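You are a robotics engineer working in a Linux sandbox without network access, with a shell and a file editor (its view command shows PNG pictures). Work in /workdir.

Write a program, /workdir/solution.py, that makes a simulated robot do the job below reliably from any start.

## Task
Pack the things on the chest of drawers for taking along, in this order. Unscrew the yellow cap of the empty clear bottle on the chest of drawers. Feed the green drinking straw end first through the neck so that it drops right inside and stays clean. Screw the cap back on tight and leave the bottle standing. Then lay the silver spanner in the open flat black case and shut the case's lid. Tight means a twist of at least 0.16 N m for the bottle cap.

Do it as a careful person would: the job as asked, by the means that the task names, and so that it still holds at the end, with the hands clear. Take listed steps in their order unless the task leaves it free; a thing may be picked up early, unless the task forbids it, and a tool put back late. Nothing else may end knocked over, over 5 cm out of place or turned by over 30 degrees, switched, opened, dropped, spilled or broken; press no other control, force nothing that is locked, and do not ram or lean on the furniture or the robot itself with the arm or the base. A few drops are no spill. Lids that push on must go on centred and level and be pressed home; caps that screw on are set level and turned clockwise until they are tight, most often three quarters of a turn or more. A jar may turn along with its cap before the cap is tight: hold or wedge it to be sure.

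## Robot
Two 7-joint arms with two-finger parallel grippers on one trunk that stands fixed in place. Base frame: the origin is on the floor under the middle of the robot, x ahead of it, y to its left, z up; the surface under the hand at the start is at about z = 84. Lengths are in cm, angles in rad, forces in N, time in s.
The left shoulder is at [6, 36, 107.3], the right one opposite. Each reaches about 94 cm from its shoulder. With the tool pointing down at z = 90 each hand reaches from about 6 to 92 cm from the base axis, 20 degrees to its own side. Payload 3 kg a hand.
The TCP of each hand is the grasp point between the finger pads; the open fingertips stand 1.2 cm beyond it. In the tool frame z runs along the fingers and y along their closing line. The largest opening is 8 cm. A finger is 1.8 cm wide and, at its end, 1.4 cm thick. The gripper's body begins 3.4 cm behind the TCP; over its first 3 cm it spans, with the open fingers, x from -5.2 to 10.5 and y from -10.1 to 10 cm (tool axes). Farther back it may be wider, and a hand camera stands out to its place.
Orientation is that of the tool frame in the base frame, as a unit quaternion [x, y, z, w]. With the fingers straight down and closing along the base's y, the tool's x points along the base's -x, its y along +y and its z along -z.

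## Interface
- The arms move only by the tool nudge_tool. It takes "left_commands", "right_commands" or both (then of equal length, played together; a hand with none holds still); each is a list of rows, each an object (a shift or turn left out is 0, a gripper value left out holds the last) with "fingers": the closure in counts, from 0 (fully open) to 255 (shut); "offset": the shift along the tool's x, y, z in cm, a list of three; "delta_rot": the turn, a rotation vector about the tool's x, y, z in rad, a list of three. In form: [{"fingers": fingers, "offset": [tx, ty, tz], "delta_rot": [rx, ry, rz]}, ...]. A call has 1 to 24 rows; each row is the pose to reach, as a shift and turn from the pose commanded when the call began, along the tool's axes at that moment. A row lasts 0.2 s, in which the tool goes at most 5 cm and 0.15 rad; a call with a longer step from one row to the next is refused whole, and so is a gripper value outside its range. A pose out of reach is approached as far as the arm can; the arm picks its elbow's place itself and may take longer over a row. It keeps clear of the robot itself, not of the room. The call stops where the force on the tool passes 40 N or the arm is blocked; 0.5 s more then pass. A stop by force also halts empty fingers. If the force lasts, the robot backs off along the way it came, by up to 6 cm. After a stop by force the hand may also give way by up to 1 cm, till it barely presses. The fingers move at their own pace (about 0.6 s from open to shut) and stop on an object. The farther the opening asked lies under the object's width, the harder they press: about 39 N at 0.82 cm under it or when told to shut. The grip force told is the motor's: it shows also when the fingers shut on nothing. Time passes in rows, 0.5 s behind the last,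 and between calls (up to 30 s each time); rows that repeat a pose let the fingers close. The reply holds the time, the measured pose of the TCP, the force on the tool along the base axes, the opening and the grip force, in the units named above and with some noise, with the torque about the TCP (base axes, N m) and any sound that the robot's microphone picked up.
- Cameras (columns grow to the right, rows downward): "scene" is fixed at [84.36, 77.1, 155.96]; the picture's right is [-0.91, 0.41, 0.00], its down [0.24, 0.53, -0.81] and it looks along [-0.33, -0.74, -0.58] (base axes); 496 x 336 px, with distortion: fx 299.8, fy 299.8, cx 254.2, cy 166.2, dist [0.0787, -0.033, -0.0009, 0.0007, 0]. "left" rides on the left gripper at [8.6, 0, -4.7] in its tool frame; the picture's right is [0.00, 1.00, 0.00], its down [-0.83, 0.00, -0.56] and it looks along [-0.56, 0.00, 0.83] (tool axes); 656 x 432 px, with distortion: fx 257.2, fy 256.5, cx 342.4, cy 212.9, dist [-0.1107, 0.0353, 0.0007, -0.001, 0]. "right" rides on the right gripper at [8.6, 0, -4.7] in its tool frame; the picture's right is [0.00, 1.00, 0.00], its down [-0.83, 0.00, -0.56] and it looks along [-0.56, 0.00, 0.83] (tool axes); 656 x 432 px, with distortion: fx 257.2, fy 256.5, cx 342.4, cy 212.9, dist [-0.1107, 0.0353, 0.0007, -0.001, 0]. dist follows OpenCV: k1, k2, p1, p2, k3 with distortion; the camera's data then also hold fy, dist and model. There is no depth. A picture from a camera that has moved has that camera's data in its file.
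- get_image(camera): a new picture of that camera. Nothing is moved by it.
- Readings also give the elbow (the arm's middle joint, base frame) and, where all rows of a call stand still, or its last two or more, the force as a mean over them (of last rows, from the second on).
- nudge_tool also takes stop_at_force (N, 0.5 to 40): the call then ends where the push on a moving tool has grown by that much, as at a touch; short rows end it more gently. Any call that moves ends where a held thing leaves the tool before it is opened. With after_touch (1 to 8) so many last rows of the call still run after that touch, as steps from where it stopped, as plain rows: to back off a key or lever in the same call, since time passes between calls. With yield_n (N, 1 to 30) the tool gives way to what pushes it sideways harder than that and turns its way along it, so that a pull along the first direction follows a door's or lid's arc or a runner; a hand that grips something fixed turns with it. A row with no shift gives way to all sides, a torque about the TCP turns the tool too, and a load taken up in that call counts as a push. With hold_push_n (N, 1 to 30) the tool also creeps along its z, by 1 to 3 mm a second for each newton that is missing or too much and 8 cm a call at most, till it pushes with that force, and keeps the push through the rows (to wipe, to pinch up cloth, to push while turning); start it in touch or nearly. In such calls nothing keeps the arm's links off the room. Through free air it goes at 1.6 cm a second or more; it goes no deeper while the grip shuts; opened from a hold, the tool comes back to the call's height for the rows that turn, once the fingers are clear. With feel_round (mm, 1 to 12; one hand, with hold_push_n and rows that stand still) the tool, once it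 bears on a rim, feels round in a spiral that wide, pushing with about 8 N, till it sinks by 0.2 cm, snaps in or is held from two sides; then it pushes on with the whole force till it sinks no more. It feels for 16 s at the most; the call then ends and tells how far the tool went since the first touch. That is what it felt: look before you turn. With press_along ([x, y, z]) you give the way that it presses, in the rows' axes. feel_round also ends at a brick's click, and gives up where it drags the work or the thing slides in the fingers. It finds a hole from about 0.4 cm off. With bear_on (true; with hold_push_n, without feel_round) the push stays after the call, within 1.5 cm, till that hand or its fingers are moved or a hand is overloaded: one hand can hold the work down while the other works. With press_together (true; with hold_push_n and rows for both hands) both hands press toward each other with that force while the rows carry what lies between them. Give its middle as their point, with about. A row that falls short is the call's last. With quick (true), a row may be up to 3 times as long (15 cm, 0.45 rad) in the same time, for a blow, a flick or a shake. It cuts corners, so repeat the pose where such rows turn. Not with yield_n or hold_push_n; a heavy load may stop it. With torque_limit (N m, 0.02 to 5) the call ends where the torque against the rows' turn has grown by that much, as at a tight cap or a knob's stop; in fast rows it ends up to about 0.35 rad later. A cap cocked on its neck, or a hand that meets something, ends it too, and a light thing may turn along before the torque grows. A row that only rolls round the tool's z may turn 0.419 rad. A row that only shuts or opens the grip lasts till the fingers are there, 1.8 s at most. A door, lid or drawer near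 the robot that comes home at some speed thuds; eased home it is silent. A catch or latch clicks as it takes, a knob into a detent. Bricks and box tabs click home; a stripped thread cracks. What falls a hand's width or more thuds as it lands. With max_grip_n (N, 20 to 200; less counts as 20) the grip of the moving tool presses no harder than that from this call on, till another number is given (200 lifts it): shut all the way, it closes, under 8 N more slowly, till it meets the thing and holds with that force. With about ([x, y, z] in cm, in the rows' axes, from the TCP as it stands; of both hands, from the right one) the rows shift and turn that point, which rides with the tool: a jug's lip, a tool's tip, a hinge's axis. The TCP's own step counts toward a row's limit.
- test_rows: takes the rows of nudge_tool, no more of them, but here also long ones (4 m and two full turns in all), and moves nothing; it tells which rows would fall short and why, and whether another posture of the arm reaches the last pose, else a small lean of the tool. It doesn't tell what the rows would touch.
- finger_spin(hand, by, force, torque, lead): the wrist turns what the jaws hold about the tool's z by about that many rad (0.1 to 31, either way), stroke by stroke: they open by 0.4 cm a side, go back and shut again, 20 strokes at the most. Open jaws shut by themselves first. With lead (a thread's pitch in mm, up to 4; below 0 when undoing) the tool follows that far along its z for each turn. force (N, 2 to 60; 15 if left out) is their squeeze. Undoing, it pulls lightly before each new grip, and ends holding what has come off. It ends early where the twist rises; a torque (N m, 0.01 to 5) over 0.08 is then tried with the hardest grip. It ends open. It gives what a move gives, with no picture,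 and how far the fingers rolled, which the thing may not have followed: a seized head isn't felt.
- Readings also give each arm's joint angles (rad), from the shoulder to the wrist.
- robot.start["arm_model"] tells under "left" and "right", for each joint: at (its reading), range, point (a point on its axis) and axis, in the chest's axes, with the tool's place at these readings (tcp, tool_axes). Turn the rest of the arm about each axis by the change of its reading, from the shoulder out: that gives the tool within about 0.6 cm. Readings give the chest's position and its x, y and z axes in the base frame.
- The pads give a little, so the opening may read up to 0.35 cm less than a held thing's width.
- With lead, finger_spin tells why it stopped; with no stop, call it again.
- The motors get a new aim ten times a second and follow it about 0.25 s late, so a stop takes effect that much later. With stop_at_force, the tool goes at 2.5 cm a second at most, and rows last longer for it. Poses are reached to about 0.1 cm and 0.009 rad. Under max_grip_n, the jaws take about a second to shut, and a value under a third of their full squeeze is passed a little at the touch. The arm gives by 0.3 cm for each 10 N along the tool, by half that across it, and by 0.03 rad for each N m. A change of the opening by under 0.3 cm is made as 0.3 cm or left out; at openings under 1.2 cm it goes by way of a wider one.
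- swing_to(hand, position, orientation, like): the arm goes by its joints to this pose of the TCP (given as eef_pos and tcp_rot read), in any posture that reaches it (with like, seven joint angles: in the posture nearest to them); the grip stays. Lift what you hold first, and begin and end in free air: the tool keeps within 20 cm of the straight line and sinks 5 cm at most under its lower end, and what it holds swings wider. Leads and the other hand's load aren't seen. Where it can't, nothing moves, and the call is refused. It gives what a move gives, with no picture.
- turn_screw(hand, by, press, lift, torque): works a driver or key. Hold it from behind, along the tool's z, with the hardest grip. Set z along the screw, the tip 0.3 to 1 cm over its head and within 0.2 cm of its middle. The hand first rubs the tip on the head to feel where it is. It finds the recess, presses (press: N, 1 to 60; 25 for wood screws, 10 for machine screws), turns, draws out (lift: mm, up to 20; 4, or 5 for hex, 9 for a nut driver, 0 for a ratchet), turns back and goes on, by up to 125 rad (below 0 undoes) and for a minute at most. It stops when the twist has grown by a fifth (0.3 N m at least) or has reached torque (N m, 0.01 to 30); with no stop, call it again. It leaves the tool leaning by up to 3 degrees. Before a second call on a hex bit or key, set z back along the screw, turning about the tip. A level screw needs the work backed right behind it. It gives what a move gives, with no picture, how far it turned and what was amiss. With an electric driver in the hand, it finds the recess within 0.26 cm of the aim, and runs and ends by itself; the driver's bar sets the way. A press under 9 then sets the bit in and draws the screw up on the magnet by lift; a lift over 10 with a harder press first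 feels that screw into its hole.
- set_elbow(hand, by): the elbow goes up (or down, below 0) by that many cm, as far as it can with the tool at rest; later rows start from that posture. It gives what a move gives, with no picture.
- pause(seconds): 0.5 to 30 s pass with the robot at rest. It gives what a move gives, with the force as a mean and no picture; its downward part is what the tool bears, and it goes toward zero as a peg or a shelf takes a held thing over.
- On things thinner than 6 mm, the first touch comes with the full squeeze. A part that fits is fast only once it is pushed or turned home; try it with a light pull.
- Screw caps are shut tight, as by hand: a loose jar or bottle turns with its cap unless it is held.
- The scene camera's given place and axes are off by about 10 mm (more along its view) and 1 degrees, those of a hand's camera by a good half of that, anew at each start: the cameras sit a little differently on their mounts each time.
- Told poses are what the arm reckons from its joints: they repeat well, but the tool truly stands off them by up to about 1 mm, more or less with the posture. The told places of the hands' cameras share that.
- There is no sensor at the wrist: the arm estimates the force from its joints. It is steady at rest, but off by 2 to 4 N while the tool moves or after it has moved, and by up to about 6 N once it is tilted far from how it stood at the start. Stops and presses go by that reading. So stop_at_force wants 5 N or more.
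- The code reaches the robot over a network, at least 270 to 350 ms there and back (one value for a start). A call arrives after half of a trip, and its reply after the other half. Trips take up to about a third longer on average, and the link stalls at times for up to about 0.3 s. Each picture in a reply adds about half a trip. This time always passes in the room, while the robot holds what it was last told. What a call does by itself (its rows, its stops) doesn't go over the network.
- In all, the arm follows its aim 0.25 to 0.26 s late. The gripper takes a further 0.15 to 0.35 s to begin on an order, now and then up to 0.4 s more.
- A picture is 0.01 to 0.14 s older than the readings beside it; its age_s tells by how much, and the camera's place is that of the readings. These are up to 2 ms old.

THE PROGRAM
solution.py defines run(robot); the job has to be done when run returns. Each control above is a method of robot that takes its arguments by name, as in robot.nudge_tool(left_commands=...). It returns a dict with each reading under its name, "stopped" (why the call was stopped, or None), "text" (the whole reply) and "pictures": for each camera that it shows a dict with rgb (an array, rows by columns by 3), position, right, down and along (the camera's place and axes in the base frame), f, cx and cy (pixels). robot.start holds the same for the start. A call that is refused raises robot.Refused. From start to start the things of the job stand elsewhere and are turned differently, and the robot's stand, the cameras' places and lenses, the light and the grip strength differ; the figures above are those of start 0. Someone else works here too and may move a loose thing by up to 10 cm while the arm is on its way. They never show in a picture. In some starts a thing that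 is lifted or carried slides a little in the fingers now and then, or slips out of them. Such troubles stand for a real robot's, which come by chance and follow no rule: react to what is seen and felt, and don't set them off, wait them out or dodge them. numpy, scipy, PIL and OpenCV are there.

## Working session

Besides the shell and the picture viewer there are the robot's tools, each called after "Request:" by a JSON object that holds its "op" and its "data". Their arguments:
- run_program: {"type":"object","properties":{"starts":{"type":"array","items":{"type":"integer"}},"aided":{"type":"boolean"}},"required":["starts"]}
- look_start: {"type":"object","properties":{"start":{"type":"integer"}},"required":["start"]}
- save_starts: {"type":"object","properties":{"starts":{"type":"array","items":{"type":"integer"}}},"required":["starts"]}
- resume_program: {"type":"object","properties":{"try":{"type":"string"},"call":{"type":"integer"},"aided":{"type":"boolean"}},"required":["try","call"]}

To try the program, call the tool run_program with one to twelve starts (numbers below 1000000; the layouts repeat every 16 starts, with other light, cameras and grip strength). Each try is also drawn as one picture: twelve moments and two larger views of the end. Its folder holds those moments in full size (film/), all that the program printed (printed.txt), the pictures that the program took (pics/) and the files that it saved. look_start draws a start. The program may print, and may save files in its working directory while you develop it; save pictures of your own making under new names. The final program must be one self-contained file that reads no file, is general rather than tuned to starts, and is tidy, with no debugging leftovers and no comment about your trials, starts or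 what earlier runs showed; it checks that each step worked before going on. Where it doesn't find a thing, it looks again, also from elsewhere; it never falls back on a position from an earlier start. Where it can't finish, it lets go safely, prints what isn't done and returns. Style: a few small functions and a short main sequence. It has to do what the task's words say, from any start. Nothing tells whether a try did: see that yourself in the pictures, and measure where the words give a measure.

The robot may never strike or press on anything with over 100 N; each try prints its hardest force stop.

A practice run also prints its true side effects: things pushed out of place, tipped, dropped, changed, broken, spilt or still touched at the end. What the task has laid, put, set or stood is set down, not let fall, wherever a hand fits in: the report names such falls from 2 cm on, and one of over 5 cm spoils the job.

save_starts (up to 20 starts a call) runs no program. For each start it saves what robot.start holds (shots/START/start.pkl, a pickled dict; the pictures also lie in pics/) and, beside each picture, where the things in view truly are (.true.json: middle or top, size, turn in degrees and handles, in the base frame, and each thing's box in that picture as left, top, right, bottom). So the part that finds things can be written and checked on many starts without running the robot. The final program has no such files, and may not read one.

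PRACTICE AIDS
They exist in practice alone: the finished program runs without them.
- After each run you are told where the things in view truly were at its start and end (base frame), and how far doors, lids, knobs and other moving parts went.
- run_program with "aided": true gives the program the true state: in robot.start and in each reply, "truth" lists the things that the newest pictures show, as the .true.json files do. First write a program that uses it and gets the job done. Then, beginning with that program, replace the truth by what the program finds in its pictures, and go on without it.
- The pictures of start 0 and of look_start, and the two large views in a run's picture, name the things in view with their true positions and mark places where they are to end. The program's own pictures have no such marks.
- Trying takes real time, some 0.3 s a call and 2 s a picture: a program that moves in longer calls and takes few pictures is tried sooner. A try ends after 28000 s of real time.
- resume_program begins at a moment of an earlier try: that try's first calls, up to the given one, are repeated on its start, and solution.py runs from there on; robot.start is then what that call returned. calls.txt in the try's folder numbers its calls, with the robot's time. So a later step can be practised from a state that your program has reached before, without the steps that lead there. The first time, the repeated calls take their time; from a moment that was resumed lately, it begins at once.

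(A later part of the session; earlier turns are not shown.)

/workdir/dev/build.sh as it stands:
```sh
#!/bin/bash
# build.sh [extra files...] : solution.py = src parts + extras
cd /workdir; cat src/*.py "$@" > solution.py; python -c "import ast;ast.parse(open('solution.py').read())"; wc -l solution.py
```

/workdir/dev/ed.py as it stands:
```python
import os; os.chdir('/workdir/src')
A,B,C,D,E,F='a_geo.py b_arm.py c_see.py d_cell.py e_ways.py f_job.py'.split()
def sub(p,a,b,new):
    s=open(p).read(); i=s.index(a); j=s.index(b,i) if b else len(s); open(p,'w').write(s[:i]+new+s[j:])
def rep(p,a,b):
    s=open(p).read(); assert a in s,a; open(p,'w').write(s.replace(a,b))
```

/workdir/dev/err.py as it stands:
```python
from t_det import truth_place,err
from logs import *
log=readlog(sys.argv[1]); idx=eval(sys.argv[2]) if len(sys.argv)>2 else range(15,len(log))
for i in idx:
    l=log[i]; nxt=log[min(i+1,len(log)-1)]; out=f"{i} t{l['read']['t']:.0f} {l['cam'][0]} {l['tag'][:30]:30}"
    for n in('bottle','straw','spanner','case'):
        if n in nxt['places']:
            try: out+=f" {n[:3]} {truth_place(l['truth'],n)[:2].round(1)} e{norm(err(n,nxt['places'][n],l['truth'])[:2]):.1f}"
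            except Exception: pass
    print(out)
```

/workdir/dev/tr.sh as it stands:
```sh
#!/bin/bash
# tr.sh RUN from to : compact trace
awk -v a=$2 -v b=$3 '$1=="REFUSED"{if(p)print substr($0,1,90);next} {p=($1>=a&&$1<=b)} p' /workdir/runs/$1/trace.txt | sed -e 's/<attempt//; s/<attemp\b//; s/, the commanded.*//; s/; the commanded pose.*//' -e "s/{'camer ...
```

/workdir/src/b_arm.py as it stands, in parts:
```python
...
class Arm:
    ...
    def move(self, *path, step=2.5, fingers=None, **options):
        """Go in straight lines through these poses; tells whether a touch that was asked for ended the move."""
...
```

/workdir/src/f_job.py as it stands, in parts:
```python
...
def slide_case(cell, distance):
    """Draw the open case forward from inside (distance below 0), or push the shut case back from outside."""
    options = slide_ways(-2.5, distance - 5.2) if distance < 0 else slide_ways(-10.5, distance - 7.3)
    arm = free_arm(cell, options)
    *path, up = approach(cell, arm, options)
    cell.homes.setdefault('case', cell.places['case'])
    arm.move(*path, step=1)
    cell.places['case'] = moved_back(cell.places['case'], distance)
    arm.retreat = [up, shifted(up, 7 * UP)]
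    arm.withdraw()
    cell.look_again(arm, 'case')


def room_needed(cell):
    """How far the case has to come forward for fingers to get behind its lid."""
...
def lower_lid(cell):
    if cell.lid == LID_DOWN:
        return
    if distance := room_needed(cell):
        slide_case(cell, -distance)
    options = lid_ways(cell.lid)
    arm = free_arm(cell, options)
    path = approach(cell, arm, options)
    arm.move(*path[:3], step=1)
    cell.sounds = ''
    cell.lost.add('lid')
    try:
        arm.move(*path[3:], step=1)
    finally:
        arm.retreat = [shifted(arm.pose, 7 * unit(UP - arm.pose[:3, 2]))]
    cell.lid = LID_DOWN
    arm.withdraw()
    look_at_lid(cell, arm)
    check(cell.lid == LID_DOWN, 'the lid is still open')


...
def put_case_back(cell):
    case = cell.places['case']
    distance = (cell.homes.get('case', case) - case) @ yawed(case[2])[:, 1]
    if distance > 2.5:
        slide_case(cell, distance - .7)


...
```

```bash
cd /workdir/dev; python - <<'E'
from ed import *
rep(F,"""    cell.homes.setdefault('case', cell.places['case'])
    arm.move(*path, step=1)""","""    arm.move(*path, step=1)""")
rep(F,"""        return
    if distance := room_needed(cell):""","""        return
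    cell.homes.setdefault('case', cell.places['case'])
    if distance := room_needed(cell):""")
rep(F,"(cell.homes.get('case', case) - case)","(cell.homes['case'] - case)")
E
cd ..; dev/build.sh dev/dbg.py
```

```text
1511 solution.py
```

Request:
{"op": "run_program", "data": {"starts": [33,34,35,36,37,38,39,40,41,42,43,48], "aided": true}}

```text
start 33: the program ran to its end; ended at 483 s after 220 calls; force stops 0; side effects: none; picture: runs/021_start33/film.png
truly, at the start (base frame, cm): empty bottle middle [83.2, -7.7, 95.2], turned -27.0 degrees; drinking straw middle [77.6, 21.0, 84.3], turned 135.0 degrees; spare bottle top [83.2, -7.7, 84.4], turned -27.0 degrees; spanner middle [41.7, -4.8, 84.3], turned -120.0 degrees; tool case top [58.3, -17.0, 84.4], turned -40.0 degrees; tool case lid middle [65.0, -9.1, 92.8], turned to 115.0 degrees (shut 0.0, open 115.0); bottle cap middle [83.2, -7.7, 106.0], turned -27.0 degrees
truly, at the end (base frame, cm): empty bottle middle [82.9, -7.7, 95.2], turned -27.0 degrees; drinking straw middle [82.5, -8.3, 95.1], turned 147.0 degrees; spare bottle top [82.9, -7.7, 84.4], turned -27.0 degrees; tool case lid middle [57.8, -17.9, 88.6], turned to -0.0 degrees (shut 0.0, open 115.0); tool case middle [57.9, -17.8, 85.7], turned -40.0 degrees; bottle cap middle [82.9, -7.7, 106.0], turned -32.0 degrees
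truly, parts that move: tool case lid turns from 0 (shut) to 115 (open) degrees: 115 at the start, -0 to 115 on the way, -0 at the end; desk fan vanes turns from 0 (shut) to 180 (open) degrees: 0 at the start, 0 to 0 on the way, 0 at the end; top chest drawer slides from 0 (shut) to 343 (open) mm: 0 at the start, 0 to 0 on the way, 0 at the end; desk fan speed dial turns from 0 (shut) to 120 (open) degrees: 0 at the start, 0 to 0 on the way, 0 at the end; second chest drawer slides from 0 (shut) to 343 (open) mm: 0 at the start, 0 to 0 on the way, 0 at the end
put_case_back: the case has moved
Done.

start 34: the program ran to its end; ended at 350 s after 148 calls; force stops 0; side effects: none; picture: runs/021_start34/film.png
truly, at the start (base frame, cm): empty bottle middle [74.8, -8.8, 95.2], turned 48.0 degrees; drinking straw middle [81.1, 17.5, 84.3], turned 135.0 degrees; spare bottle top [74.8, -8.8, 84.4], turned 48.0 degrees; spanner middle [56.7, -1.0, 84.3], turned 127.0 degrees; tool case top [62.8, -23.9, 84.4], turned 147.0 degrees; tool case lid middle [57.2, -32.6, 92.8], turned to 115.0 degrees (shut 0.0, open 115.0); bottle cap middle [74.8, -8.8, 106.0], turned 48.0 degrees
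truly, at the end (base frame, cm): empty bottle middle [74.7, -8.4, 95.2], turned 42.0 degrees; drinking straw middle [74.7, -8.4, 95.1], turned 179.0 degrees; spare bottle top [74.7, -8.4, 84.4], turned 42.0 degrees; tool case top [64.9, -21.3, 84.4], turned 146.0 degrees; tool case lid middle [64.9, -21.2, 88.6], turned to -0.0 degrees (shut 0.0, open 115.0); bottle cap middle [74.7, -8.4, 106.0], turned -154.0 degrees; tool case middle [64.9, -21.3, 85.7], turned 146.0 degrees; desk fan plug middle [102.3, -9.0, 104.0], turned -135.0 degrees; top chest drawer middle [77.4, 7.4, 71.4], slid to 0.0 (shut 0.0, open 34.3); desk fan cord middle [104.9, -2.7, 87.8]
truly, parts that move: tool case lid turns from 0 (shut) to 115 (open) degrees: 115 at the start, -0 to 115 on the way, -0 at the end; desk fan vanes turns from 0 (shut) to 180 (open) degrees: 0 at the start, 0 to 0 on the way, 0 at the end; top chest drawer slides from 0 (shut) to 343 (open) mm: 0 at the start, 0 to 0 on the way, 0 at the end; desk fan speed dial turns from 0 (shut) to 120 (open) degrees: 0 at the start, 0 to 0 on the way, 0 at the end; second chest drawer slides from 0 (shut) to 343 (open) mm: 0 at the start, 0 to 0 on the way, 0 at the end
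put_case_back: no hand can get at the case
put_case_back: no hand can get at the case
put_case_back: no hand can get at the case
put_case_back: no hand can get at the case
put_case_back: no hand can get at the case
put_case_back: no hand can get at the case
put_case_back: no hand can get at the case
put_case_back: no hand can get at the case
Not done: put_case_back

start 35: the program ran to its end; ended at 401 s after 180 calls; force stops 1, the hardest at 42 N; side effects: none; picture: runs/021_start35/film.png
truly, at the start (base frame, cm): empty bottle middle [58.3, 11.4, 95.2], turned -76.0 degrees; drinking straw middle [77.6, 21.0, 84.3], turned 135.0 degrees; spare bottle top [58.3, 11.4, 84.4], turned -76.0 degrees; spanner middle [44.3, -4.1, 84.3], turned -121.0 degrees; tool case top [67.8, -9.7, 84.4], turned 36.0 degrees; tool case lid middle [61.8, -1.3, 92.8], turned to 115.0 degrees (shut 0.0, open 115.0); bottle cap middle [58.3, 11.4, 106.0], turned -76.0 degrees
truly, at the end (base frame, cm): empty bottle middle [57.8, 8.1, 95.2], turned -76.0 degrees; drinking straw middle [57.4, 8.5, 95.1], turned 125.0 degrees; spare bottle top [57.8, 8.1, 84.4], turned -76.0 degrees; tool case top [65.1, -7.1, 84.4], turned 65.0 degrees; tool case lid middle [65.2, -7.2, 88.6], turned to -0.0 degrees (shut 0.0, open 115.0); tool case middle [65.1, -7.1, 85.7], turned 65.0 degrees; bottle cap middle [57.8, 8.1, 106.0], turned 90.0 degrees; top chest drawer middle [73.9, 11.0, 71.4], slid to 0.0 (shut 0.0, open 34.3); desk fan plug middle [98.8, -5.5, 104.0], turned -135.0 degrees; desk fan cord middle [101.4, 0.9, 87.8]; desk fan speed dial middle [92.9, 24.3, 88.7], turned to 0.0 degrees (shut 0.0, open 120.0); desk fan middle [98.7, 20.2, 103.9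], turned -125.0 degrees; desk fan vanes middle [95.3, 22.6, 110.5], turned to 0.0 degrees (shut 0.0, open 180.0)
truly, parts that move: tool case lid turns from 0 (shut) to 115 (open) degrees: 115 at the start, -0 to 115 on the way, -0 at the end; desk fan vanes turns from 0 (shut) to 180 (open) degrees: 0 at the start, 0 to 0 on the way, 0 at the end; top chest drawer slides from 0 (shut) to 343 (open) mm: 0 at the start, 0 to 0 on the way, 0 at the end; desk fan speed dial turns from 0 (shut) to 120 (open) degrees: 0 at the start, 0 to 0 on the way, 0 at the end; second chest drawer slides from 0 (shut) to 343 (open) mm: 0 at the start, 0 to 0 on the way, 0 at the end
put_case_back: stopped in row 23 (right hand): the force on the tool passed its limit at 42 N (the readings are from after the stop); the commanded pose is now the measured one
Done.

start 36: the program ran to its end; ended at 341 s after 152 calls; force stops 0; side effects: none; picture: runs/021_start36/film.png
truly, at the start (base frame, cm): empty bottle middle [69.3, 3.0, 95.2], turned 24.0 degrees; drinking straw middle [77.6, 21.0, 84.3], turned 135.0 degrees; spare bottle top [69.3, 3.0, 84.4], turned 24.0 degrees; spanner middle [55.2, -2.3, 84.3], turned 41.0 degrees; tool case top [65.5, -15.2, 84.4], turned -55.0 degrees; tool case lid middle [74.0, -9.2, 92.8], turned to 115.0 degrees (shut 0.0, open 115.0); bottle cap middle [69.3, 3.0, 106.0], turned 24.0 degrees
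truly, at the end (base frame, cm): empty bottle middle [69.3, 2.9, 95.2], turned 17.0 degrees; drinking straw middle [69.2, 2.6, 95.1], turned 159.0 degrees; spare bottle top [69.3, 2.9, 84.4], turned 17.0 degrees; tool case lid middle [65.5, -15.2, 88.6], turned to -0.0 degrees (shut 0.0, open 115.0); tool case middle [65.6, -15.2, 85.7], turned -55.0 degrees; bottle cap middle [69.3, 2.9, 106.0], turned -161.0 degrees; desk fan plug middle [98.8, -5.5, 104.0], turned -135.0 degrees; top chest drawer middle [73.9, 11.0, 71.4], slid to 0.0 (shut 0.0, open 34.3)
truly, parts that move: tool case lid turns from 0 (shut) to 115 (open) degrees: 115 at the start, -0 to 115 on the way, -0 at the end; desk fan vanes turns from 0 (shut) to 180 (open) degrees: 0 at the start, 0 to 0 on the way, 0 at the end; top chest drawer slides from 0 (shut) to 343 (open) mm: 0 at the start, 0 to 0 on the way, 0 at the end; desk fan speed dial turns from 0 (shut) to 120 (open) degrees: 0 at the start, 0 to 0 on the way, 0 at the end; second chest drawer slides from 0 (shut) to 343 (open) mm: 0 at the start, 0 to 0 on the way, 0 at the end
Done.

start 37: the program ran to its end; ended at 423 s after 213 calls; force stops 0; side effects: spare bottle tipped; spare bottle was pushed out of place; spare bottle was dropped, not set down; picture: runs/021_start37/film.png
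truly, at the start (base frame, cm): empty bottle middle [70.6, 0.2, 95.2], turned 111.0 degrees; drinking straw middle [74.0, 24.5, 84.3], turned 135.0 degrees; spare bottle top [70.6, 0.2, 84.4], turned 111.0 degrees; spanner middle [54.9, 4.3, 84.3], turned 67.0 degrees; tool case top [60.0, -18.6, 84.4], turned 16.0 degrees; tool case lid middle [57.1, -8.7, 92.8], turned to 115.0 degrees (shut 0.0, open 115.0); bottle cap middle [70.6, 0.2, 106.0], turned 111.0 degrees
truly, at the end (base frame, cm): empty bottle middle [44.6, 42.0, 3.0], turned 101.0 degrees; drinking straw middle [74.0, 24.5, 84.3], turned 135.0 degrees; spare bottle top [55.2, 44.1, 3.0], turned 101.0 degrees; spanner middle [51.3, 6.3, 84.3], turned 71.0 degrees; tool case lid middle [57.1, -8.7, 92.8], turned to 115.0 degrees (shut 0.0, open 115.0); bottle cap middle [43.3, -2.3, 84.7], turned -123.0 degrees; tool case middle [60.0, -18.6, 85.7], turned 16.0 degrees; desk fan vanes middle [91.7, 26.1, 110.5], turned to 0.0 degrees (shut 0.0, open 180.0); top chest drawer middle [70.3, 14.5, 71.4], slid to 0.0 (shut 0.0, open 34.3); desk fan speed dial middle [89.4, 27.8, 88.7], turned to 0.0 degrees (shut 0.0, open 120.0); desk fan middle [95.2, 23.8, 103.9], turned -125.0 degrees; desk fan plug middle [95.3, -1.9, 104.0], turned -135.0 degrees
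truly, parts that move: tool case lid turns from 0 (shut) to 115 (open) degrees: 115 at the start, 115 to 115 on the way, 115 at the end; desk fan vanes turns from 0 (shut) to 180 (open) degrees: 0 at the start, 0 to 0 on the way, 0 at the end; top chest drawer slides from 0 (shut) to 343 (open) mm: 0 at the start, 0 to 0 on the way, 0 at the end; desk fan speed dial turns from 0 (shut) to 120 (open) degrees: 0 at the start, 0 to 0 on the way, 0 at the end; second chest drawer slides from 0 (shut) to 343 (open) mm: 0 at the start, 0 to 0 on the way, 0 at the end
feed_straw: the bottle is not to be seen
feed_straw: the bottle is not to be seen
feed_straw: the bottle is not to be seen
feed_straw: the bottle is not to be seen
feed_straw: the bottle is not to be seen
feed_straw: the bottle is not to be seen
feed_straw: the bottle is not to be seen
feed_straw: the bottle is not to be seen
Not done: feed_straw, screw_cap_on, put_bottle_back, lay_spanner, lower_lid, latch_lid, put_case_back

start 38: the program ran to its end; ended at 390 s after 179 calls; force stops 0; side effects: none; picture: runs/021_start38/film.png
truly, at the start (base frame, cm): empty bottle middle [63.6, 16.3, 95.2], turned 95.0 degrees; drinking straw middle [77.6, 21.0, 84.3], turned 135.0 degrees; spare bottle top [63.6, 16.3, 84.4], turned 95.0 degrees; spanner middle [55.2, 1.3, 84.3], turned 65.0 degrees; tool case top [64.9, -19.9, 84.4], turned 73.0 degrees; tool case lid middle [55.0, -16.9, 92.8], turned to 115.0 degrees (shut 0.0, open 115.0); bottle cap middle [63.6, 16.3, 106.0], turned 95.0 degrees
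truly, at the end (base frame, cm): empty bottle middle [63.8, 16.5, 95.2], turned 89.0 degrees; drinking straw middle [64.3, 16.7, 95.1], turned 158.0 degrees; spare bottle top [63.8, 16.5, 84.4], turned 89.0 degrees; tool case top [64.9, -19.9, 84.4], turned 73.0 degrees; tool case lid middle [65.0, -20.0, 88.6], turned to -0.0 degrees (shut 0.0, open 115.0); tool case middle [64.9, -19.9, 85.7], turned 73.0 degrees; desk fan plug middle [98.8, -5.5, 104.0], turned -135.0 degrees; bottle cap middle [63.8, 16.5, 106.0], turned -87.0 degrees; desk fan cord middle [101.4, 0.9, 87.8]; top chest drawer middle [73.9, 11.0, 71.4], slid to 0.0 (shut 0.0, open 34.3)
truly, parts that move: tool case lid turns from 0 (shut) to 115 (open) degrees: 115 at the start, -0 to 115 on the way, -0 at the end; desk fan vanes turns from 0 (shut) to 180 (open) degrees: 0 at the start, 0 to 0 on the way, 0 at the end; top chest drawer slides from 0 (shut) to 343 (open) mm: 0 at the start, 0 to 0 on the way, 0 at the end; desk fan speed dial turns from 0 (shut) to 120 (open) degrees: 0 at the start, 0 to 0 on the way, 0 at the end; second chest drawer slides from 0 (shut) to 343 (open) mm: 0 at the start, 0 to 0 on the way, 0 at the end
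Done.

start 39: the program ran to its end; ended at 430 s after 207 calls; force stops 0; side effects: none; picture: runs/021_start39/film.png
truly, at the start (base frame, cm): empty bottle middle [62.5, 58.1, 95.2], turned 162.0 degrees; drinking straw middle [35.0, 69.7, 84.3], turned 180.0 degrees; spare bottle top [62.5, 58.1, 84.4], turned 162.0 degrees; spanner middle [33.2, 38.8, 84.3], turned 118.0 degrees; tool case top [55.4, 34.4, 84.4], turned -82.0 degrees; tool case lid middle [65.6, 35.9, 92.8], turned to 115.0 degrees (shut 0.0, open 115.0); bottle cap middle [62.5, 58.1, 106.0], turned 162.0 degrees; desk fan vanes middle [46.4, 83.3, 110.5], turned to 0.0 degrees (shut 0.0, open 180.0); desk fan plug middle [68.7, 66.0, 104.0], turned -90.0 degrees
truly, at the end (base frame, cm): empty bottle middle [61.7, 57.5, 95.2], turned 161.0 degrees; drinking straw middle [61.8, 57.9, 95.1], turned 132.0 degrees; spare bottle top [61.7, 57.5, 84.4], turned 161.0 degrees; tool case top [55.2, 36.4, 84.4], turned -67.0 degrees; tool case lid middle [55.1, 36.3, 88.6], turned to -0.0 degrees (shut 0.0, open 115.0); tool case middle [55.2, 36.4, 85.7], turned -67.0 degrees; bottle cap middle [61.7, 57.5, 106.0], turned 146.0 degrees; desk fan plug middle [68.7, 66.0, 104.0], turned -90.0 degrees; top chest drawer middle [39.5, 60.0, 71.4], slid to 0.0 (shut 0.0, open 34.3); desk fan cord middle [66.1, 72.3, 87.8]; desk fan vanes middle [46.4, 83.3, 110.5], turned to 0.0 degrees (shut 0.0, open 180.0)
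truly, parts that move: tool case lid turns from 0 (shut) to 115 (open) degrees: 115 at the start, -0 to 115 on the way, -0 at the end; desk fan vanes turns from 0 (shut) to 180 (open) degrees: 0 at the start, 0 to 0 on the way, 0 at the end; desk fan speed dial turns from 0 (shut) to 120 (open) degrees: 0 at the start, 0 to 0 on the way, 0 at the end; top chest drawer slides from 0 (shut) to 343 (open) mm: 0 at the start, 0 to 0 on the way, 0 at the end; second chest drawer slides from 0 (shut) to 343 (open) mm: 0 at the start, 0 to 0 on the way, 0 at the end
Done.

start 40: the program ran to its end; ended at 423 s after 185 calls; force stops 0; side effects: none; picture: runs/021_start40/film.png
truly, at the start (base frame, cm): empty bottle middle [85.2, -3.5, 95.2], turned 158.0 degrees; drinking straw middle [77.6, 21.0, 84.3], turned 135.0 degrees; spare bottle top [85.2, -3.5, 84.4], turned 158.0 degrees; spanner middle [57.1, 4.9, 84.3], turned -87.0 degrees; tool case top [65.7, -16.2, 84.4], turned -24.0 degrees; tool case lid middle [69.9, -6.8, 92.8], turned to 115.0 degrees (shut 0.0, open 115.0)
truly, at the end (base frame, cm): empty bottle middle [85.4, -3.3, 95.2], turned 152.0 degrees; drinking straw middle [85.8, -3.8, 95.1], turned 121.0 degrees; spare bottle top [85.4, -3.3, 84.4], turned 152.0 degrees; tool case lid middle [65.7, -16.3, 88.6], turned to -0.0 degrees (shut 0.0, open 115.0); tool case middle [65.7, -16.2, 85.7], turned -24.0 degrees; bottle cap middle [85.4, -3.3, 106.0], turned -24.0 degrees; desk fan plug middle [98.8, -5.5, 104.0], turned -135.0 degrees
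truly, parts that move: tool case lid turns from 0 (shut) to 115 (open) degrees: 115 at the start, -0 to 115 on the way, -0 at the end; desk fan vanes turns from 0 (shut) to 180 (open) degrees: 0 at the start, 0 to 0 on the way, 0 at the end; top chest drawer slides from 0 (shut) to 343 (open) mm: 0 at the start, 0 to 0 on the way, 0 at the end; desk fan speed dial turns from 0 (shut) to 120 (open) degrees: 0 at the start, 0 to 0 on the way, 0 at the end; second chest drawer slides from 0 (shut) to 343 (open) mm: 0 at the start, 0 to 0 on the way, 0 at the end
Done.

start 41: the program ran to its end; ended at 736 s after 373 calls; force stops 0; side effects: none; picture: runs/021_start41/film.png
truly, at the start (base frame, cm): empty bottle middle [74.0, -1.5, 95.2], turned -146.0 degrees; drinking straw middle [77.6, 21.0, 84.3], turned 135.0 degrees; spare bottle top [74.0, -1.5, 84.4], turned -146.0 degrees; spanner middle [56.8, -9.6, 84.3], turned -129.0 degrees; tool case top [67.0, -17.5, 84.4], turned -140.0 degrees; tool case lid middle [73.7, -25.4, 92.8], turned to 115.0 degrees (shut 0.0, open 115.0); bottle cap middle [74.0, -1.5, 106.0], turned -146.0 degrees
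truly, at the end (base frame, cm): empty bottle middle [73.9, -1.5, 95.2], turned -140.0 degrees; drinking straw middle [73.8, -0.8, 95.1], turned 7.0 degrees; spare bottle top [73.9, -1.5, 84.4], turned -140.0 degrees; tool case lid middle [66.8, -19.1, 88.6], turned to -0.0 degrees (shut 0.0, open 115.0); bottle cap middle [73.9, -1.5, 106.0], turned -138.0 degrees; tool case middle [66.9, -19.2, 85.7], turned -150.0 degrees
truly, parts that move: tool case lid turns from 0 (shut) to 115 (open) degrees: 115 at the start, -0 to 115 on the way, -0 at the end; desk fan vanes turns from 0 (shut) to 180 (open) degrees: 0 at the start, 0 to 0 on the way, 0 at the end; top chest drawer slides from 0 (shut) to 343 (open) mm: 0 at the start, 0 to 0 on the way, 0 at the end; desk fan speed dial turns from 0 (shut) to 120 (open) degrees: 0 at the start, 0 to 0 on the way, 0 at the end
feed_straw: the straw is not to be seen in the hand
screw_cap_on: the bottle is not to be seen
screw_cap_on: the bottle is not to be seen
screw_cap_on: the bottle is not to be seen
screw_cap_on: the bottle is not to be seen
screw_cap_on: the bottle is not to be seen
screw_cap_on: the bottle is not to be seen
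put_case_back: the case has moved
Done.

start 42: the program ran to its end; ended at 457 s after 213 calls; force stops 0; side effects: none; picture: runs/021_start42/film.png
truly, at the start (base frame, cm): empty bottle middle [63.6, 7.8, 95.2], turned -29.0 degrees; drinking straw middle [81.1, 17.5, 84.3], turned 135.0 degrees; spare bottle top [63.6, 7.8, 84.4], turned -29.0 degrees; spanner middle [75.4, -3.1, 84.3], turned -35.0 degrees; tool case top [69.6, -19.0, 84.4], turned -86.0 degrees; tool case lid middle [80.0, -18.2, 92.8], turned to 115.0 degrees (shut 0.0, open 115.0); bottle cap middle [63.6, 7.8, 106.0], turned -29.0 degrees
truly, at the end (base frame, cm): empty bottle middle [63.1, 7.8, 95.2], turned -46.0 degrees; drinking straw middle [63.6, 7.4, 95.1], turned 92.0 degrees; spare bottle top [63.1, 7.8, 84.4], turned -46.0 degrees; spanner middle [19.1, -52.3, 0.7], turned 20.0 degrees; tool case top [69.8, -19.0, 84.4], turned -84.0 degrees; tool case lid middle [80.1, -17.9, 92.8], turned to 115.0 degrees (shut 0.0, open 115.0); bottle cap middle [63.1, 7.8, 106.0], turned -49.0 degrees; desk fan plug middle [102.3, -9.0, 104.0], turned -135.0 degrees; tool case middle [69.8, -19.0, 85.7], turned -84.0 degrees; desk fan vanes middle [98.8, 19.1, 110.5], turned to 0.0 degrees (shut 0.0, open 180.0); desk fan cord middle [104.9, -2.7, 87.8]; desk fan middle [102.2, 16.7, 103.9], turned -125.0 degrees
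truly, parts that move: tool case lid turns from 0 (shut) to 115 (open) degrees: 115 at the start, 115 to 115 on the way, 115 at the end; desk fan vanes turns from 0 (shut) to 180 (open) degrees: 0 at the start, 0 to 0 on the way, 0 at the end; top chest drawer slides from 0 (shut) to 343 (open) mm: 0 at the start, 0 to 0 on the way, 0 at the end; desk fan speed dial turns from 0 (shut) to 120 (open) degrees: 0 at the start, 0 to 0 on the way, 0 at the end; second chest drawer slides from 0 (shut) to 343 (open) mm: 0 at the start, 0 to 0 on the way, 0 at the end
feed_straw: the straw is not to be seen in the hand
lay_spanner: stopped (right hand): the held thing left the tool; the commanded pose is now the measured one
lay_spanner: no hand can get at the spanner
lay_spanner: no hand can get at the spanner
lay_spanner: no hand can get at the spanner
lay_spanner: no hand can get at the spanner
lay_spanner: no hand can get at the spanner
lay_spanner: no hand can get at the spanner
lay_spanner: no hand can get at the spanner
Not done: lay_spanner, lower_lid, latch_lid, put_case_back

start 43: the program ran to its end; ended at 481 s after 234 calls; force stops 0; side effects: none; picture: runs/021_start43/film.png
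truly, at the start (base frame, cm): empty bottle middle [63.2, 9.5, 95.2], turned 119.0 degrees; drinking straw middle [77.6, 21.0, 84.3], turned 135.0 degrees; spare bottle top [63.2, 9.5, 84.4], turned 119.0 degrees; spanner middle [46.0, -6.4, 84.3], turned 61.0 degrees; tool case top [71.9, -13.6, 84.4], turned 91.0 degrees; tool case lid middle [61.6, -13.8, 92.8], turned to 115.0 degrees (shut 0.0, open 115.0); bottle cap middle [63.2, 9.5, 106.0], turned 119.0 degrees
truly, at the end (base frame, cm): empty bottle middle [62.7, 9.4, 95.2], turned 111.0 degrees; drinking straw middle [62.6, 9.4, 95.1], turned 122.0 degrees; spare bottle top [62.7, 9.4, 84.4], turned 111.0 degrees; tool case top [71.9, -13.6, 84.4], turned 91.0 degrees; tool case lid middle [72.0, -13.6, 88.6], turned to -0.0 degrees (shut 0.0, open 115.0); tool case middle [71.9, -13.6, 85.7], turned 91.0 degrees; desk fan plug middle [98.8, -5.5, 104.0], turned -135.0 degrees; bottle cap middle [62.7, 9.4, 106.0], turned 115.0 degrees; desk fan cord middle [101.4, 0.9, 87.8]; top chest drawer middle [73.9, 11.0, 71.4], slid to 0.0 (shut 0.0, open 34.3); desk fan middle [98.7, 20.2, 103.9], turned -125.0 degrees; desk fan vanes middle [95.3, 22.6, 110.5], turned to 0.0 degrees (shut 0.0, open 180.0); desk fan speed dial middle [92.9, 24.3, 88.7], turned to 0.0 degrees (shut 0.0, open 120.0)
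truly, parts that move: tool case lid turns from 0 (shut) to 115 (open) degrees: 115 at the start, -0 to 115 on the way, -0 at the end; desk fan vanes turns from 0 (shut) to 180 (open) degrees: 0 at the start, 0 to 0 on the way, 0 at the end; top chest drawer slides from 0 (shut) to 343 (open) mm: 0 at the start, 0 to 0 on the way, 0 at the end; desk fan speed dial turns from 0 (shut) to 120 (open) degrees: 0 at the start, 0 to 0 on the way, 0 at the end; second chest drawer slides from 0 (shut) to 343 (open) mm: 0 at the start, 0 to 0 on the way, 0 at the end
feed_straw: the straw is not to be seen in the hand
Done.

start 48: the program ran to its end; ended at 321 s after 130 calls; force stops 0; side effects: spanner was dropped, not set down; spanner was let fall 26 cm into its place; picture: runs/021_start48/film.png
truly, at the start (base frame, cm): empty bottle middle [65.0, 5.4, 95.2], turned 145.0 degrees; drinking straw middle [74.0, 24.5, 84.3], turned 135.0 degrees; spare bottle top [65.0, 5.4, 84.4], turned 145.0 degrees; spanner middle [58.5, 18.2, 84.3], turned 62.0 degrees; tool case top [56.5, -10.4, 84.4], turned -119.0 degrees; tool case lid middle [65.6, -15.4, 92.8], turned to 115.0 degrees (shut 0.0, open 115.0); bottle cap middle [65.0, 5.4, 106.0], turned 145.0 degrees
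truly, at the end (base frame, cm): empty bottle middle [63.7, 6.1, 95.2], turned 163.0 degrees; drinking straw middle [63.9, 6.0, 95.1], turned -179.0 degrees; spare bottle top [63.7, 6.1, 84.4], turned 163.0 degrees; spanner middle [67.5, 23.3, 85.0], turned 95.0 degrees; tool case top [56.5, -10.4, 84.4], turned -119.0 degrees; tool case lid middle [65.6, -15.4, 92.8], turned to 115.0 degrees (shut 0.0, open 115.0); bottle cap middle [63.7, 6.1, 106.0], turned 4.0 degrees; desk fan plug middle [95.3, -1.9, 104.0], turned -135.0 degrees; desk fan vanes middle [91.7, 26.1, 110.5], turned to 0.0 degrees (shut 0.0, open 180.0); tool case middle [56.5, -10.4, 85.7], turned -119.0 degrees; desk fan middle [95.2, 23.8, 103.9], turned -125.0 degrees; desk fan cord middle [97.8, 4.4, 87.8]; desk fan speed dial middle [89.4, 27.8, 88.7], turned to 0.0 degrees (shut 0.0, open 120.0)
truly, parts that move: tool case lid turns from 0 (shut) to 115 (open) degrees: 115 at the start, 115 to 115 on the way, 115 at the end; desk fan vanes turns from 0 (shut) to 180 (open) degrees: 0 at the start, 0 to 0 on the way, 0 at the end; top chest drawer slides from 0 (shut) to 343 (open) mm: 0 at the start, 0 to 0 on the way, 0 at the end; desk fan speed dial turns from 0 (shut) to 120 (open) degrees: 0 at the start, 0 to 0 on the way, 0 at the end; second chest drawer slides from 0 (shut) to 343 (open) mm: 0 at the start, 0 to 0 on the way, 0 at the end
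lay_spanner: stopped (right hand): the held thing left the tool; the commanded pose is now the measured one
lay_spanner: no hand can get at the spanner
lay_spanner: no hand can get at the spanner
lay_spanner: no hand can get at the spanner
lay_spanner: no hand can get at the spanner
lay_spanner: no hand can get at the spanner
lay_spanner: no hand can get at the spanner
lay_spanner: no hand can get at the spanner
Not done: lay_spanner, lower_lid, latch_lid, put_case_back
```

```bash
cd /workdir; for r in 021_start42 021_start48 018_start19 015_start6 017_start6; do echo == $r; grep -n "pick_spanner\|lay_spanner\|REFUSED ----" runs/$r/trace.txt | grep -v REFUSED\ swing | sed -e 's/^[0-9]*://' | awk '/grip<pick_spanner/{p=1} p' | head -14 | sed -e 's/<attempt//; s/, the commanded.*//; s/; the commanded pose.*//' -e "s/{'camera': '[a-z]*'} //; s/'//g; s/, /,/g" | cut -c1-200; done
```

```text
== 021_start42
201 t435.9 grip<pick_spanner<lay_spanner R {max_grip_n: 200} [74.98,-2.8,85.34] F[1.7,-1.1,-0.8] w0.97 g31.5 
202 t437.9 move<lift<take_rod<pick_spanner<lay_spanner R  [74.91,-2.81,93.34] F[1.2,-1.8,-1.5] w0.97 g30.9 
203 t441.6 swing<travel<approach<lay_spanner R  [69.74,-10.37,124.79] F[1.2,-1.5,-1.4] w0.94 g30.7  dq0.08
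204 t443.2 swing<travel<approach<lay_spanner R  [74.15,-25.56,134.52] F[-0.4,-0.8,-0.8] w0.0 g24.2 {stopped: stopped (right hand): the held thing left the tool
REFUSED ---- lay_spanner: stopped (right hand): the held thing left the tool
REFUSED ---- lay_spanner: no hand can get at the spanner
REFUSED ---- lay_spanner: no hand can get at the spanner
REFUSED ---- lay_spanner: no hand can get at the spanner
REFUSED ---- lay_spanner: no hand can get at the spanner
REFUSED ---- lay_spanner: no hand can get at the spanner
REFUSED ---- lay_spanner: no hand can get at the spanner
REFUSED ---- lay_spanner: no hand can get at the spanner
REFUSED ---- Not done: lay_spanner,lower_lid,latch_lid,put_case_back
== 021_start48
119 t300.4 grip<pick_spanner<lay_spanner R {max_grip_n: 200} [58.42,18.35,85.34] F[-0.6,-0.8,1.6] w0.97 g28.0 
120 t302.5 move<lift<take_rod<pick_spanner<lay_spanner R  [58.47,18.27,93.35] F[-0.5,0.0,-0.5] w0.97 g27.6 
121 t305.8 swing<travel<approach<lay_spanner R  [62.15,20.49,113.62] F[-0.3,-1.2,0.2] w0.0 g22.0 {stopped: stopped (right hand): the held thing left the tool
REFUSED ---- lay_spanner: stopped (right hand): the held thing left the tool
REFUSED ---- lay_spanner: no hand can get at the spanner
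REFUSED ---- lay_spanner: no hand can get at the spanner
REFUSED ---- lay_spanner: no hand can get at the spanner
REFUSED ---- lay_spanner: no hand can get at the spanner
REFUSED ---- lay_spanner: no hand can get at the spanner
REFUSED ---- lay_spanner: no hand can get at the spanner
REFUSED ---- lay_spanner: no hand can get at the spanner
REFUSED ---- Not done: lay_spanner,lower_lid,latch_lid,put_case_back
== 018_start19
144 t316.3 grip<pick_spanner<lay_spanner R {max_grip_n: 200} [44.2,-3.85,85.31] F[0.1,-0.6,-0.4] w0.96 g34.1 
145 t318.3 move<lift<take_rod<pick_spanner<lay_spanner R  [44.15,-3.85,93.3] F[-1.5,1.4,-0.5] w0.96 g33.7 
146 t321.9 swing<travel<approach<lay_spanner R  [67.28,-10.14,127.54] F[-1.0,-0.1,-1.0] w0.96 g34.6  dq0.05
147 t323.6 swing<travel<approach<lay_spanner R  [61.92,3.31,114.43] F[-0.5,-0.9,-0.6] w0.96 g33.9  dq0.06
148 t325.1 swing<travel<approach<lay_spanner R  [70.2,-12.94,100.1] F[0.0,-0.4,0.3] w0.96 g33.9  dq0.04
149 t326.1 move<approach<lay_spanner R  [70.25,-12.99,100.08] F[-0.9,0.2,-1.0] w0.96 g34.1 
150 t326.1 picture<picture<look_again<approach<lay_spanner R [70.25,-12.99,100.08] F[-0.9,0.2,-1.0] w0.96 g34.1  pic47
151 t328.4 move<approach<lay_spanner R  [68.91,-11.24,90.96] F[-0.8,-0.1,0.5] w0.96 g34.3 
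152 t328.4 picture<picture<look_again<approach<lay_spanner R [68.91,-11.24,90.96] F[-0.8,-0.1,0.5] w0.96 g34.3  pic48
153 t330.7 move<withdraw<look_again<approach<lay_spanner R  [70.34,-13.05,100.12] F[-0.9,-0.1,-0.6] w0.96 g33.8 
154 t332.7 swing<travel<look<search<look_again<approach<lay_spanner<att R  [65.85,-9.34,104.07] F[-2.4,-0.2,1.4] w0.0 g26.2 {stopped: stopped (right hand): the held thing left the tool
REFUSED ---- lay_spanner: stopped (right hand): the held thing left the tool
REFUSED ---- lay_spanner: no hand can get at the spanner
REFUSED ---- lay_spanner: no hand can get at the spanner
== 015_start6
== 017_start6
148 t337.3 grip<pick_spanner<lay_spanner R {max_grip_n: 200} [55.0,1.08,85.33] F[-0.6,-1.1,1.2] w0.95 g37.4 
149 t339.3 move<lift<take_rod<pick_spanner<lay_spanner R  [55.02,1.09,93.38] F[-1.1,-0.8,-0.5] w0.95 g36.7 
150 t342.2 swing<travel<approach<lay_spanner R  [52.65,0.34,100.98] F[-0.3,-0.1,1.1] w0.95 g37.4  dq0.01
151 t343.6 swing<travel<approach<lay_spanner R  [54.97,-1.51,102.84] F[0.1,-1.3,1.2] w0.0 g28.2 {stopped: stopped (right hand): the held thing left the tool
159 t359.5 swing<travel<approach<pick_spanner<lay_spanner R  [54.02,-0.8,97.3] F[-1.7,-1.4,1.4] w3.31 g0.0  dq0.05
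160 t360.5 move<approach<pick_spanner<lay_spanner R  [54.03,-0.79,97.32] F[-1.4,-1.5,1.1] w3.31 g0.1 
161 t360.5 picture<picture<look_again<approach<pick_spanner<lay_spanner R [54.03,-0.79,97.32] F[-1.4,-1.5,1.1] w3.31 g0.1  pic50
162 t362.7 move<approach<pick_spanner<lay_spanner R  [54.11,-0.56,89.24] F[-0.4,-1.4,1.6] w3.31 g0.0 
163 t362.7 picture<picture<look_again<approach<pick_spanner<lay_spanner R [54.11,-0.56,89.24] F[-0.4,-1.4,1.6] w3.31 g0.0  pic51
164 t364.5 move<pick_spanner<lay_spanner R  [54.2,-0.88,85.31] F[-0.8,-1.4,3.1] w3.31 g0.1 
165 t365.9 grip<pick_spanner<lay_spanner R {max_grip_n: 200} [54.19,-0.87,85.32] F[-0.8,-1.6,3.0] w0.95 g37.6 
166 t367.9 move<lift<take_rod<pick_spanner<lay_spanner R  [54.24,-0.89,93.35] F[-0.8,0.1,-0.7] w0.95 g36.4 
167 t371.7 swing<travel<approach<lay_spanner R  [62.62,2.22,121.99] F[0.6,-1.0,2.0] w0.95 g36.9  dq0.01
168 t373.5 swing<travel<approach<lay_spanner R  [65.85,-14.5,102.05] F[-1.5,-1.4,0.2] w0.95 g37.0  dq0.04
```

```bash
cd /workdir; grep -c . runs/021_start37/trace.txt; dev/tr.sh 021_start37 20 75 170
```

```text
222
20 t37.3 swing<look<survey L  [51.6,25.68,111.71] F[-1.6,0.0,0.1] w8.01 g0.0  dq0.01
21 t38.9 swing<look<survey L  [54.78,21.49,113.52] F[1.7,-0.7,-0.9] w8.01 g0.0  dq0.02
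22 t40.7 swing<look<survey L  [54.62,7.08,110.49] F[1.0,-1.8,-1.3] w8.01 g0.0  dq0.07
23 t40.7 picture<look<survey L [54.62,7.08,110.49] F[1.0,-1.8,-1.3] w8.01 g0.0  pic10
24 t44.8 swing<look<survey L  [63.21,10.59,117.38] F[1.0,-1.0,-1.5] w8.01 g0.0  dq0.00
25 t44.8 picture<look<survey L [63.21,10.59,117.38] F[1.0,-1.0,-1.5] w8.01 g0.0  pic11
26 t47.4 swing<look<survey L  [62.23,14.54,110.18] F[1.5,-1.2,-0.8] w8.01 g0.0  dq0.00
27 t47.4 picture<look<survey L [62.23,14.54,110.18] F[1.5,-1.2,-0.8] w8.01 g0.0  pic12
28 t50.2 swing<look<survey L  [65.53,16.68,117.38] F[2.5,-0.5,-4.0] w8.01 g0.0  dq0.01
29 t50.2 picture<look<survey L [65.53,16.68,117.38] F[2.5,-0.5,-4.0] w8.01 g0.0  pic13
30 t54.3 swing<look<survey L  [61.53,25.01,110.43] F[0.3,-1.9,-0.5] w8.01 g0.1  dq0.01
31 t54.3 picture<look<survey L [61.53,25.01,110.43] F[0.3,-1.9,-0.5] w8.01 g0.1  pic14
32 t69.3 swing<approach<hold_bottle<unscrew_cap L  [55.73,14.98,104.4] F[0.5,1.0,-1.4] w8.01 g0.0  dq0.02
33 t71.3 swing<approach<hold_bottle<unscrew_cap L  [57.98,6.08,102.61] F[2.8,2.1,-4.0] w8.01 g0.1  dq0.05
34 t73.3 swing<approach<hold_bottle<unscrew_cap L  [67.68,11.28,101.03] F[-2.0,2.1,-2.7] w8.01 g0.1  dq0.01
35 t74.3 move<approach<hold_bottle<unscrew_cap L  [67.66,11.29,100.95] F[-2.0,1.3,-2.6] w8.01 g0.1 
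36 t74.3 picture<look_again<approach<hold_bottle<unscrew_cap< L [67.66,11.29,100.95] F[-2.0,1.3,-2.6] w8.01 g0.1  pic15
37 t76.5 move<approach<hold_bottle<unscrew_cap L  [68.99,6.23,98.57] F[-1.1,4.4,-1.9] w8.01 g0.1 
38 t76.5 picture<look_again<approach<hold_bottle<unscrew_cap< L [68.99,6.23,98.57] F[-1.1,4.4,-1.9] w8.01 g0.1  pic16
39 t78.7 move<hold_bottle<unscrew_cap L  [70.5,0.47,97.89] F[-1.1,1.8,-3.4] w8.01 g0.1 
40 t81.0 grip<hold_bottle<unscrew_cap L {max_grip_n: 20} [70.51,0.49,97.92] F[-0.9,1.7,-3.3] w5.64 g16.5 
41 t84.3 swing<approach<unscrew_cap R  [43.53,-18.9,137.12] F[-0.8,1.6,-0.7] w8.01 g0.0  dq0.03
42 t86.4 swing<approach<unscrew_cap R  [57.68,-1.28,125.09] F[-2.3,0.2,0.5] w8.01 g0.1  dq0.05
43 t88.2 swing<approach<unscrew_cap R  [70.58,0.12,113.01] F[-1.2,3.1,0.4] w8.01 g0.1  dq0.01
44 t89.3 move<approach<unscrew_cap R  [70.65,0.03,112.99] F[-0.8,1.5,0.8] w8.01 g0.0 
45 t89.3 picture<look_again<approach<unscrew_cap R [70.65,0.03,112.99] F[-0.8,1.5,0.8] w8.01 g0.0  pic17
46 t91.2 move<approach<unscrew_cap R  [70.42,0.12,110.53] F[-0.3,1.8,0.7] w8.01 g0.1 
47 t91.2 picture<look_again<approach<unscrew_cap R [70.42,0.12,110.53] F[-0.3,1.8,0.7] w8.01 g0.1  pic18
48 t93.2 move<unscrew_cap R  [70.56,0.19,106.46] F[-0.1,1.0,0.4] w8.01 g0.0 
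49 t127.2 spin<twist_off<unscrew_cap R {by: -12,force: 30,lead: -3} [70.32,0.62,107.41] F[-0.6,1.0,-1.5] w3.03 g26.2 {stopped: it has come off its thread and is still hel
50 t128.7 move<take_cap<twist_off<unscrew_cap R  [70.33,0.62,111.95] F[0.1,1.4,-0.7] w3.0 g43.5 
51 t134.3 swing<look<watch_neck<feed_straw R  [56.17,-8.13,123.46] F[-1.8,3.8,1.8] w3.0 g42.8  dq0.01
52 t134.3 picture<look<watch_neck<feed_straw R [56.17,-8.13,123.46] F[-1.8,3.8,1.8] w3.0 g42.8  pic19
53 t136.2 grip<let_go<feed_straw L [70.52,0.44,98.0] F[-1.7,2.8,-3.4] w8.01 g0.1 
54 t138.3 move<withdraw<let_go<feed_straw L  [67.65,11.09,100.97] F[0.2,2.0,-2.4] w8.01 g0.1 
55 t138.3 picture<feed_straw L [67.65,11.09,100.97] F[0.2,2.0,-2.4] w8.01 g0.1  pic20
56 t138.3 picture<feed_straw R [56.19,-8.13,123.46] F[-0.8,3.6,1.1] w3.0 g43.4  pic21
57 t142.6 swing<look<search<look_again<feed_straw L  [60.67,5.79,96.62] F[6.2,-2.6,9.3] w8.01 g0.1  dq0.01
58 t144.6 swing<look<search<look_again<feed_straw L  [58.99,7.16,97.92] F[2.1,-0.1,-4.8] w8.01 g0.3  dq0.00
59 t146.7 swing<look<search<look_again<feed_straw L  [63.64,12.31,110.23] F[1.6,-1.1,-1.5] w8.01 g0.0  dq0.01
60 t146.7 picture<look<search<look_again<feed_straw L [63.64,12.31,110.23] F[1.6,-1.1,-1.5] w8.01 g0.0  pic22
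61 t150.6 swing<look<search<look_again<feed_straw L  [66.5,5.86,116.79] F[3.0,0.8,-2.8] w8.01 g0.0  dq0.01
62 t150.6 picture<look<search<look_again<feed_straw L [66.5,5.86,116.79] F[3.0,0.8,-2.8] w8.01 g0.0  pic23
63 t154.0 swing<look<search<look_again<feed_straw L  [65.74,15.6,115.48] F[0.4,-0.2,-2.7] w8.01 g0.1  dq0.00
64 t156.4 swing<look<search<look_again<feed_straw L  [60.78,12.97,110.99] F[2.7,0.8,-3.3] w8.01 g0.0  dq0.08
65 t158.3 swing<look<search<look_again<feed_straw L  [65.88,2.99,108.21] F[3.2,-0.6,-1.9] w8.01 g0.1  dq0.09
66 t158.3 picture<look<search<look_again<feed_straw L [65.88,2.99,108.21] F[3.2,-0.6,-1.9] w8.01 g0.1  pic24
67 t161.6 swing<look<search<look_again<feed_straw L  [66.47,10.41,115.88] F[0.1,-0.9,-1.4] w8.01 g0.0  dq0.08
68 t161.6 picture<look<search<look_again<feed_straw L [66.47,10.41,115.88] F[0.1,-0.9,-1.4] w8.01 g0.0  pic25
69 t165.5 swing<look<search<look_again<feed_straw L  [64.74,10.37,126.56] F[1.2,-1.1,-1.3] w8.01 g0.0  dq0.03
70 t167.4 swing<look<search<look_again<feed_straw L  [63.99,8.28,124.01] F[0.0,-1.1,-0.6] w8.01 g0.1  dq0.02
71 t169.4 swing<look<search<look_again<feed_straw L  [62.15,4.66,111.21] F[2.4,-0.2,-1.2] w8.01 g0.1  dq0.08
72 t169.4 picture<look<search<look_again<feed_straw L [62.15,4.66,111.21] F[2.4,-0.2,-1.2] w8.01 g0.1  pic26
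73 t174.9 swing<look<search<look_again<feed_straw L  [62.94,26.35,114.6] F[0.0,-1.0,1.1] w8.01 g0.1  dq0.02
74 t176.8 swing<look<search<look_again<feed_straw L  [55.61,19.55,114.43] F[1.2,-0.8,0.0] w8.01 g0.0  dq0.02
75 t178.8 swing<look<search<look_again<feed_straw L  [57.08,16.31,107.24] F[2.7,0.0,-1.5] w8.01 g0.1  dq0.01
```

```bash
cd /workdir/dev; python logs.py 021_start37 "[15,16,19,20,21,22]" 3 600; python err.py 021_start37 "range(15,24)"
```

```text
15 t74 l look_again<approach<hold_bottl bot [70.6  0.2] e0.1 str [74.  24.5] e0.2 spa [54.9  4.3] e0.1 cas [ 60.  -18.6] e0.1
16 t76 l look_again<approach<hold_bottl bot [70.6  0.2] e0.1 str [74.  24.5] e0.2 spa [54.9  4.3] e0.1 cas [ 60.  -18.6] e0.1
17 t89 r look_again<approach<unscrew_ca bot [70.6  0.2] e0.1 str [74.  24.5] e0.2 spa [54.9  4.3] e0.1 cas [ 60.  -18.6] e0.1
18 t91 r look_again<approach<unscrew_ca bot [70.6  0.2] e0.1 str [74.  24.5] e0.2 spa [54.9  4.3] e0.1 cas [ 60.  -18.6] e0.1
19 t134 r look<watch_neck<feed_straw<att bot [70.5  0.7] e0.5 str [74.  24.5] e0.2 spa [54.9  4.3] e0.1 cas [ 60.  -18.6] e0.1
20 t138 l feed_straw<attempt             bot [66.7 11.2] e11.7 str [74.  24.5] e0.2 spa [54.9  4.3] e0.1 cas [ 60.  -18.6] e0.1
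21 t138 r feed_straw<attempt             bot [66.7 11.2] e11.7 str [74.  24.5] e0.2 spa [54.9  4.3] e0.1 cas [ 60.  -18.6] e0.1
22 t147 l look<search<look_again<feed_st bot [62.  14.5] e16.7 str [74.  24.5] e0.2 spa [51.3  6.3] e4.0 cas [ 60.  -18.6] e0.1
23 t151 l look<search<look_again<feed_st bot [64.7  4.5] e7.2 str [74.  24.5] e0.2 spa [51.3  6.3] e4.0 cas [ 60.  -18.6] e0.1
```

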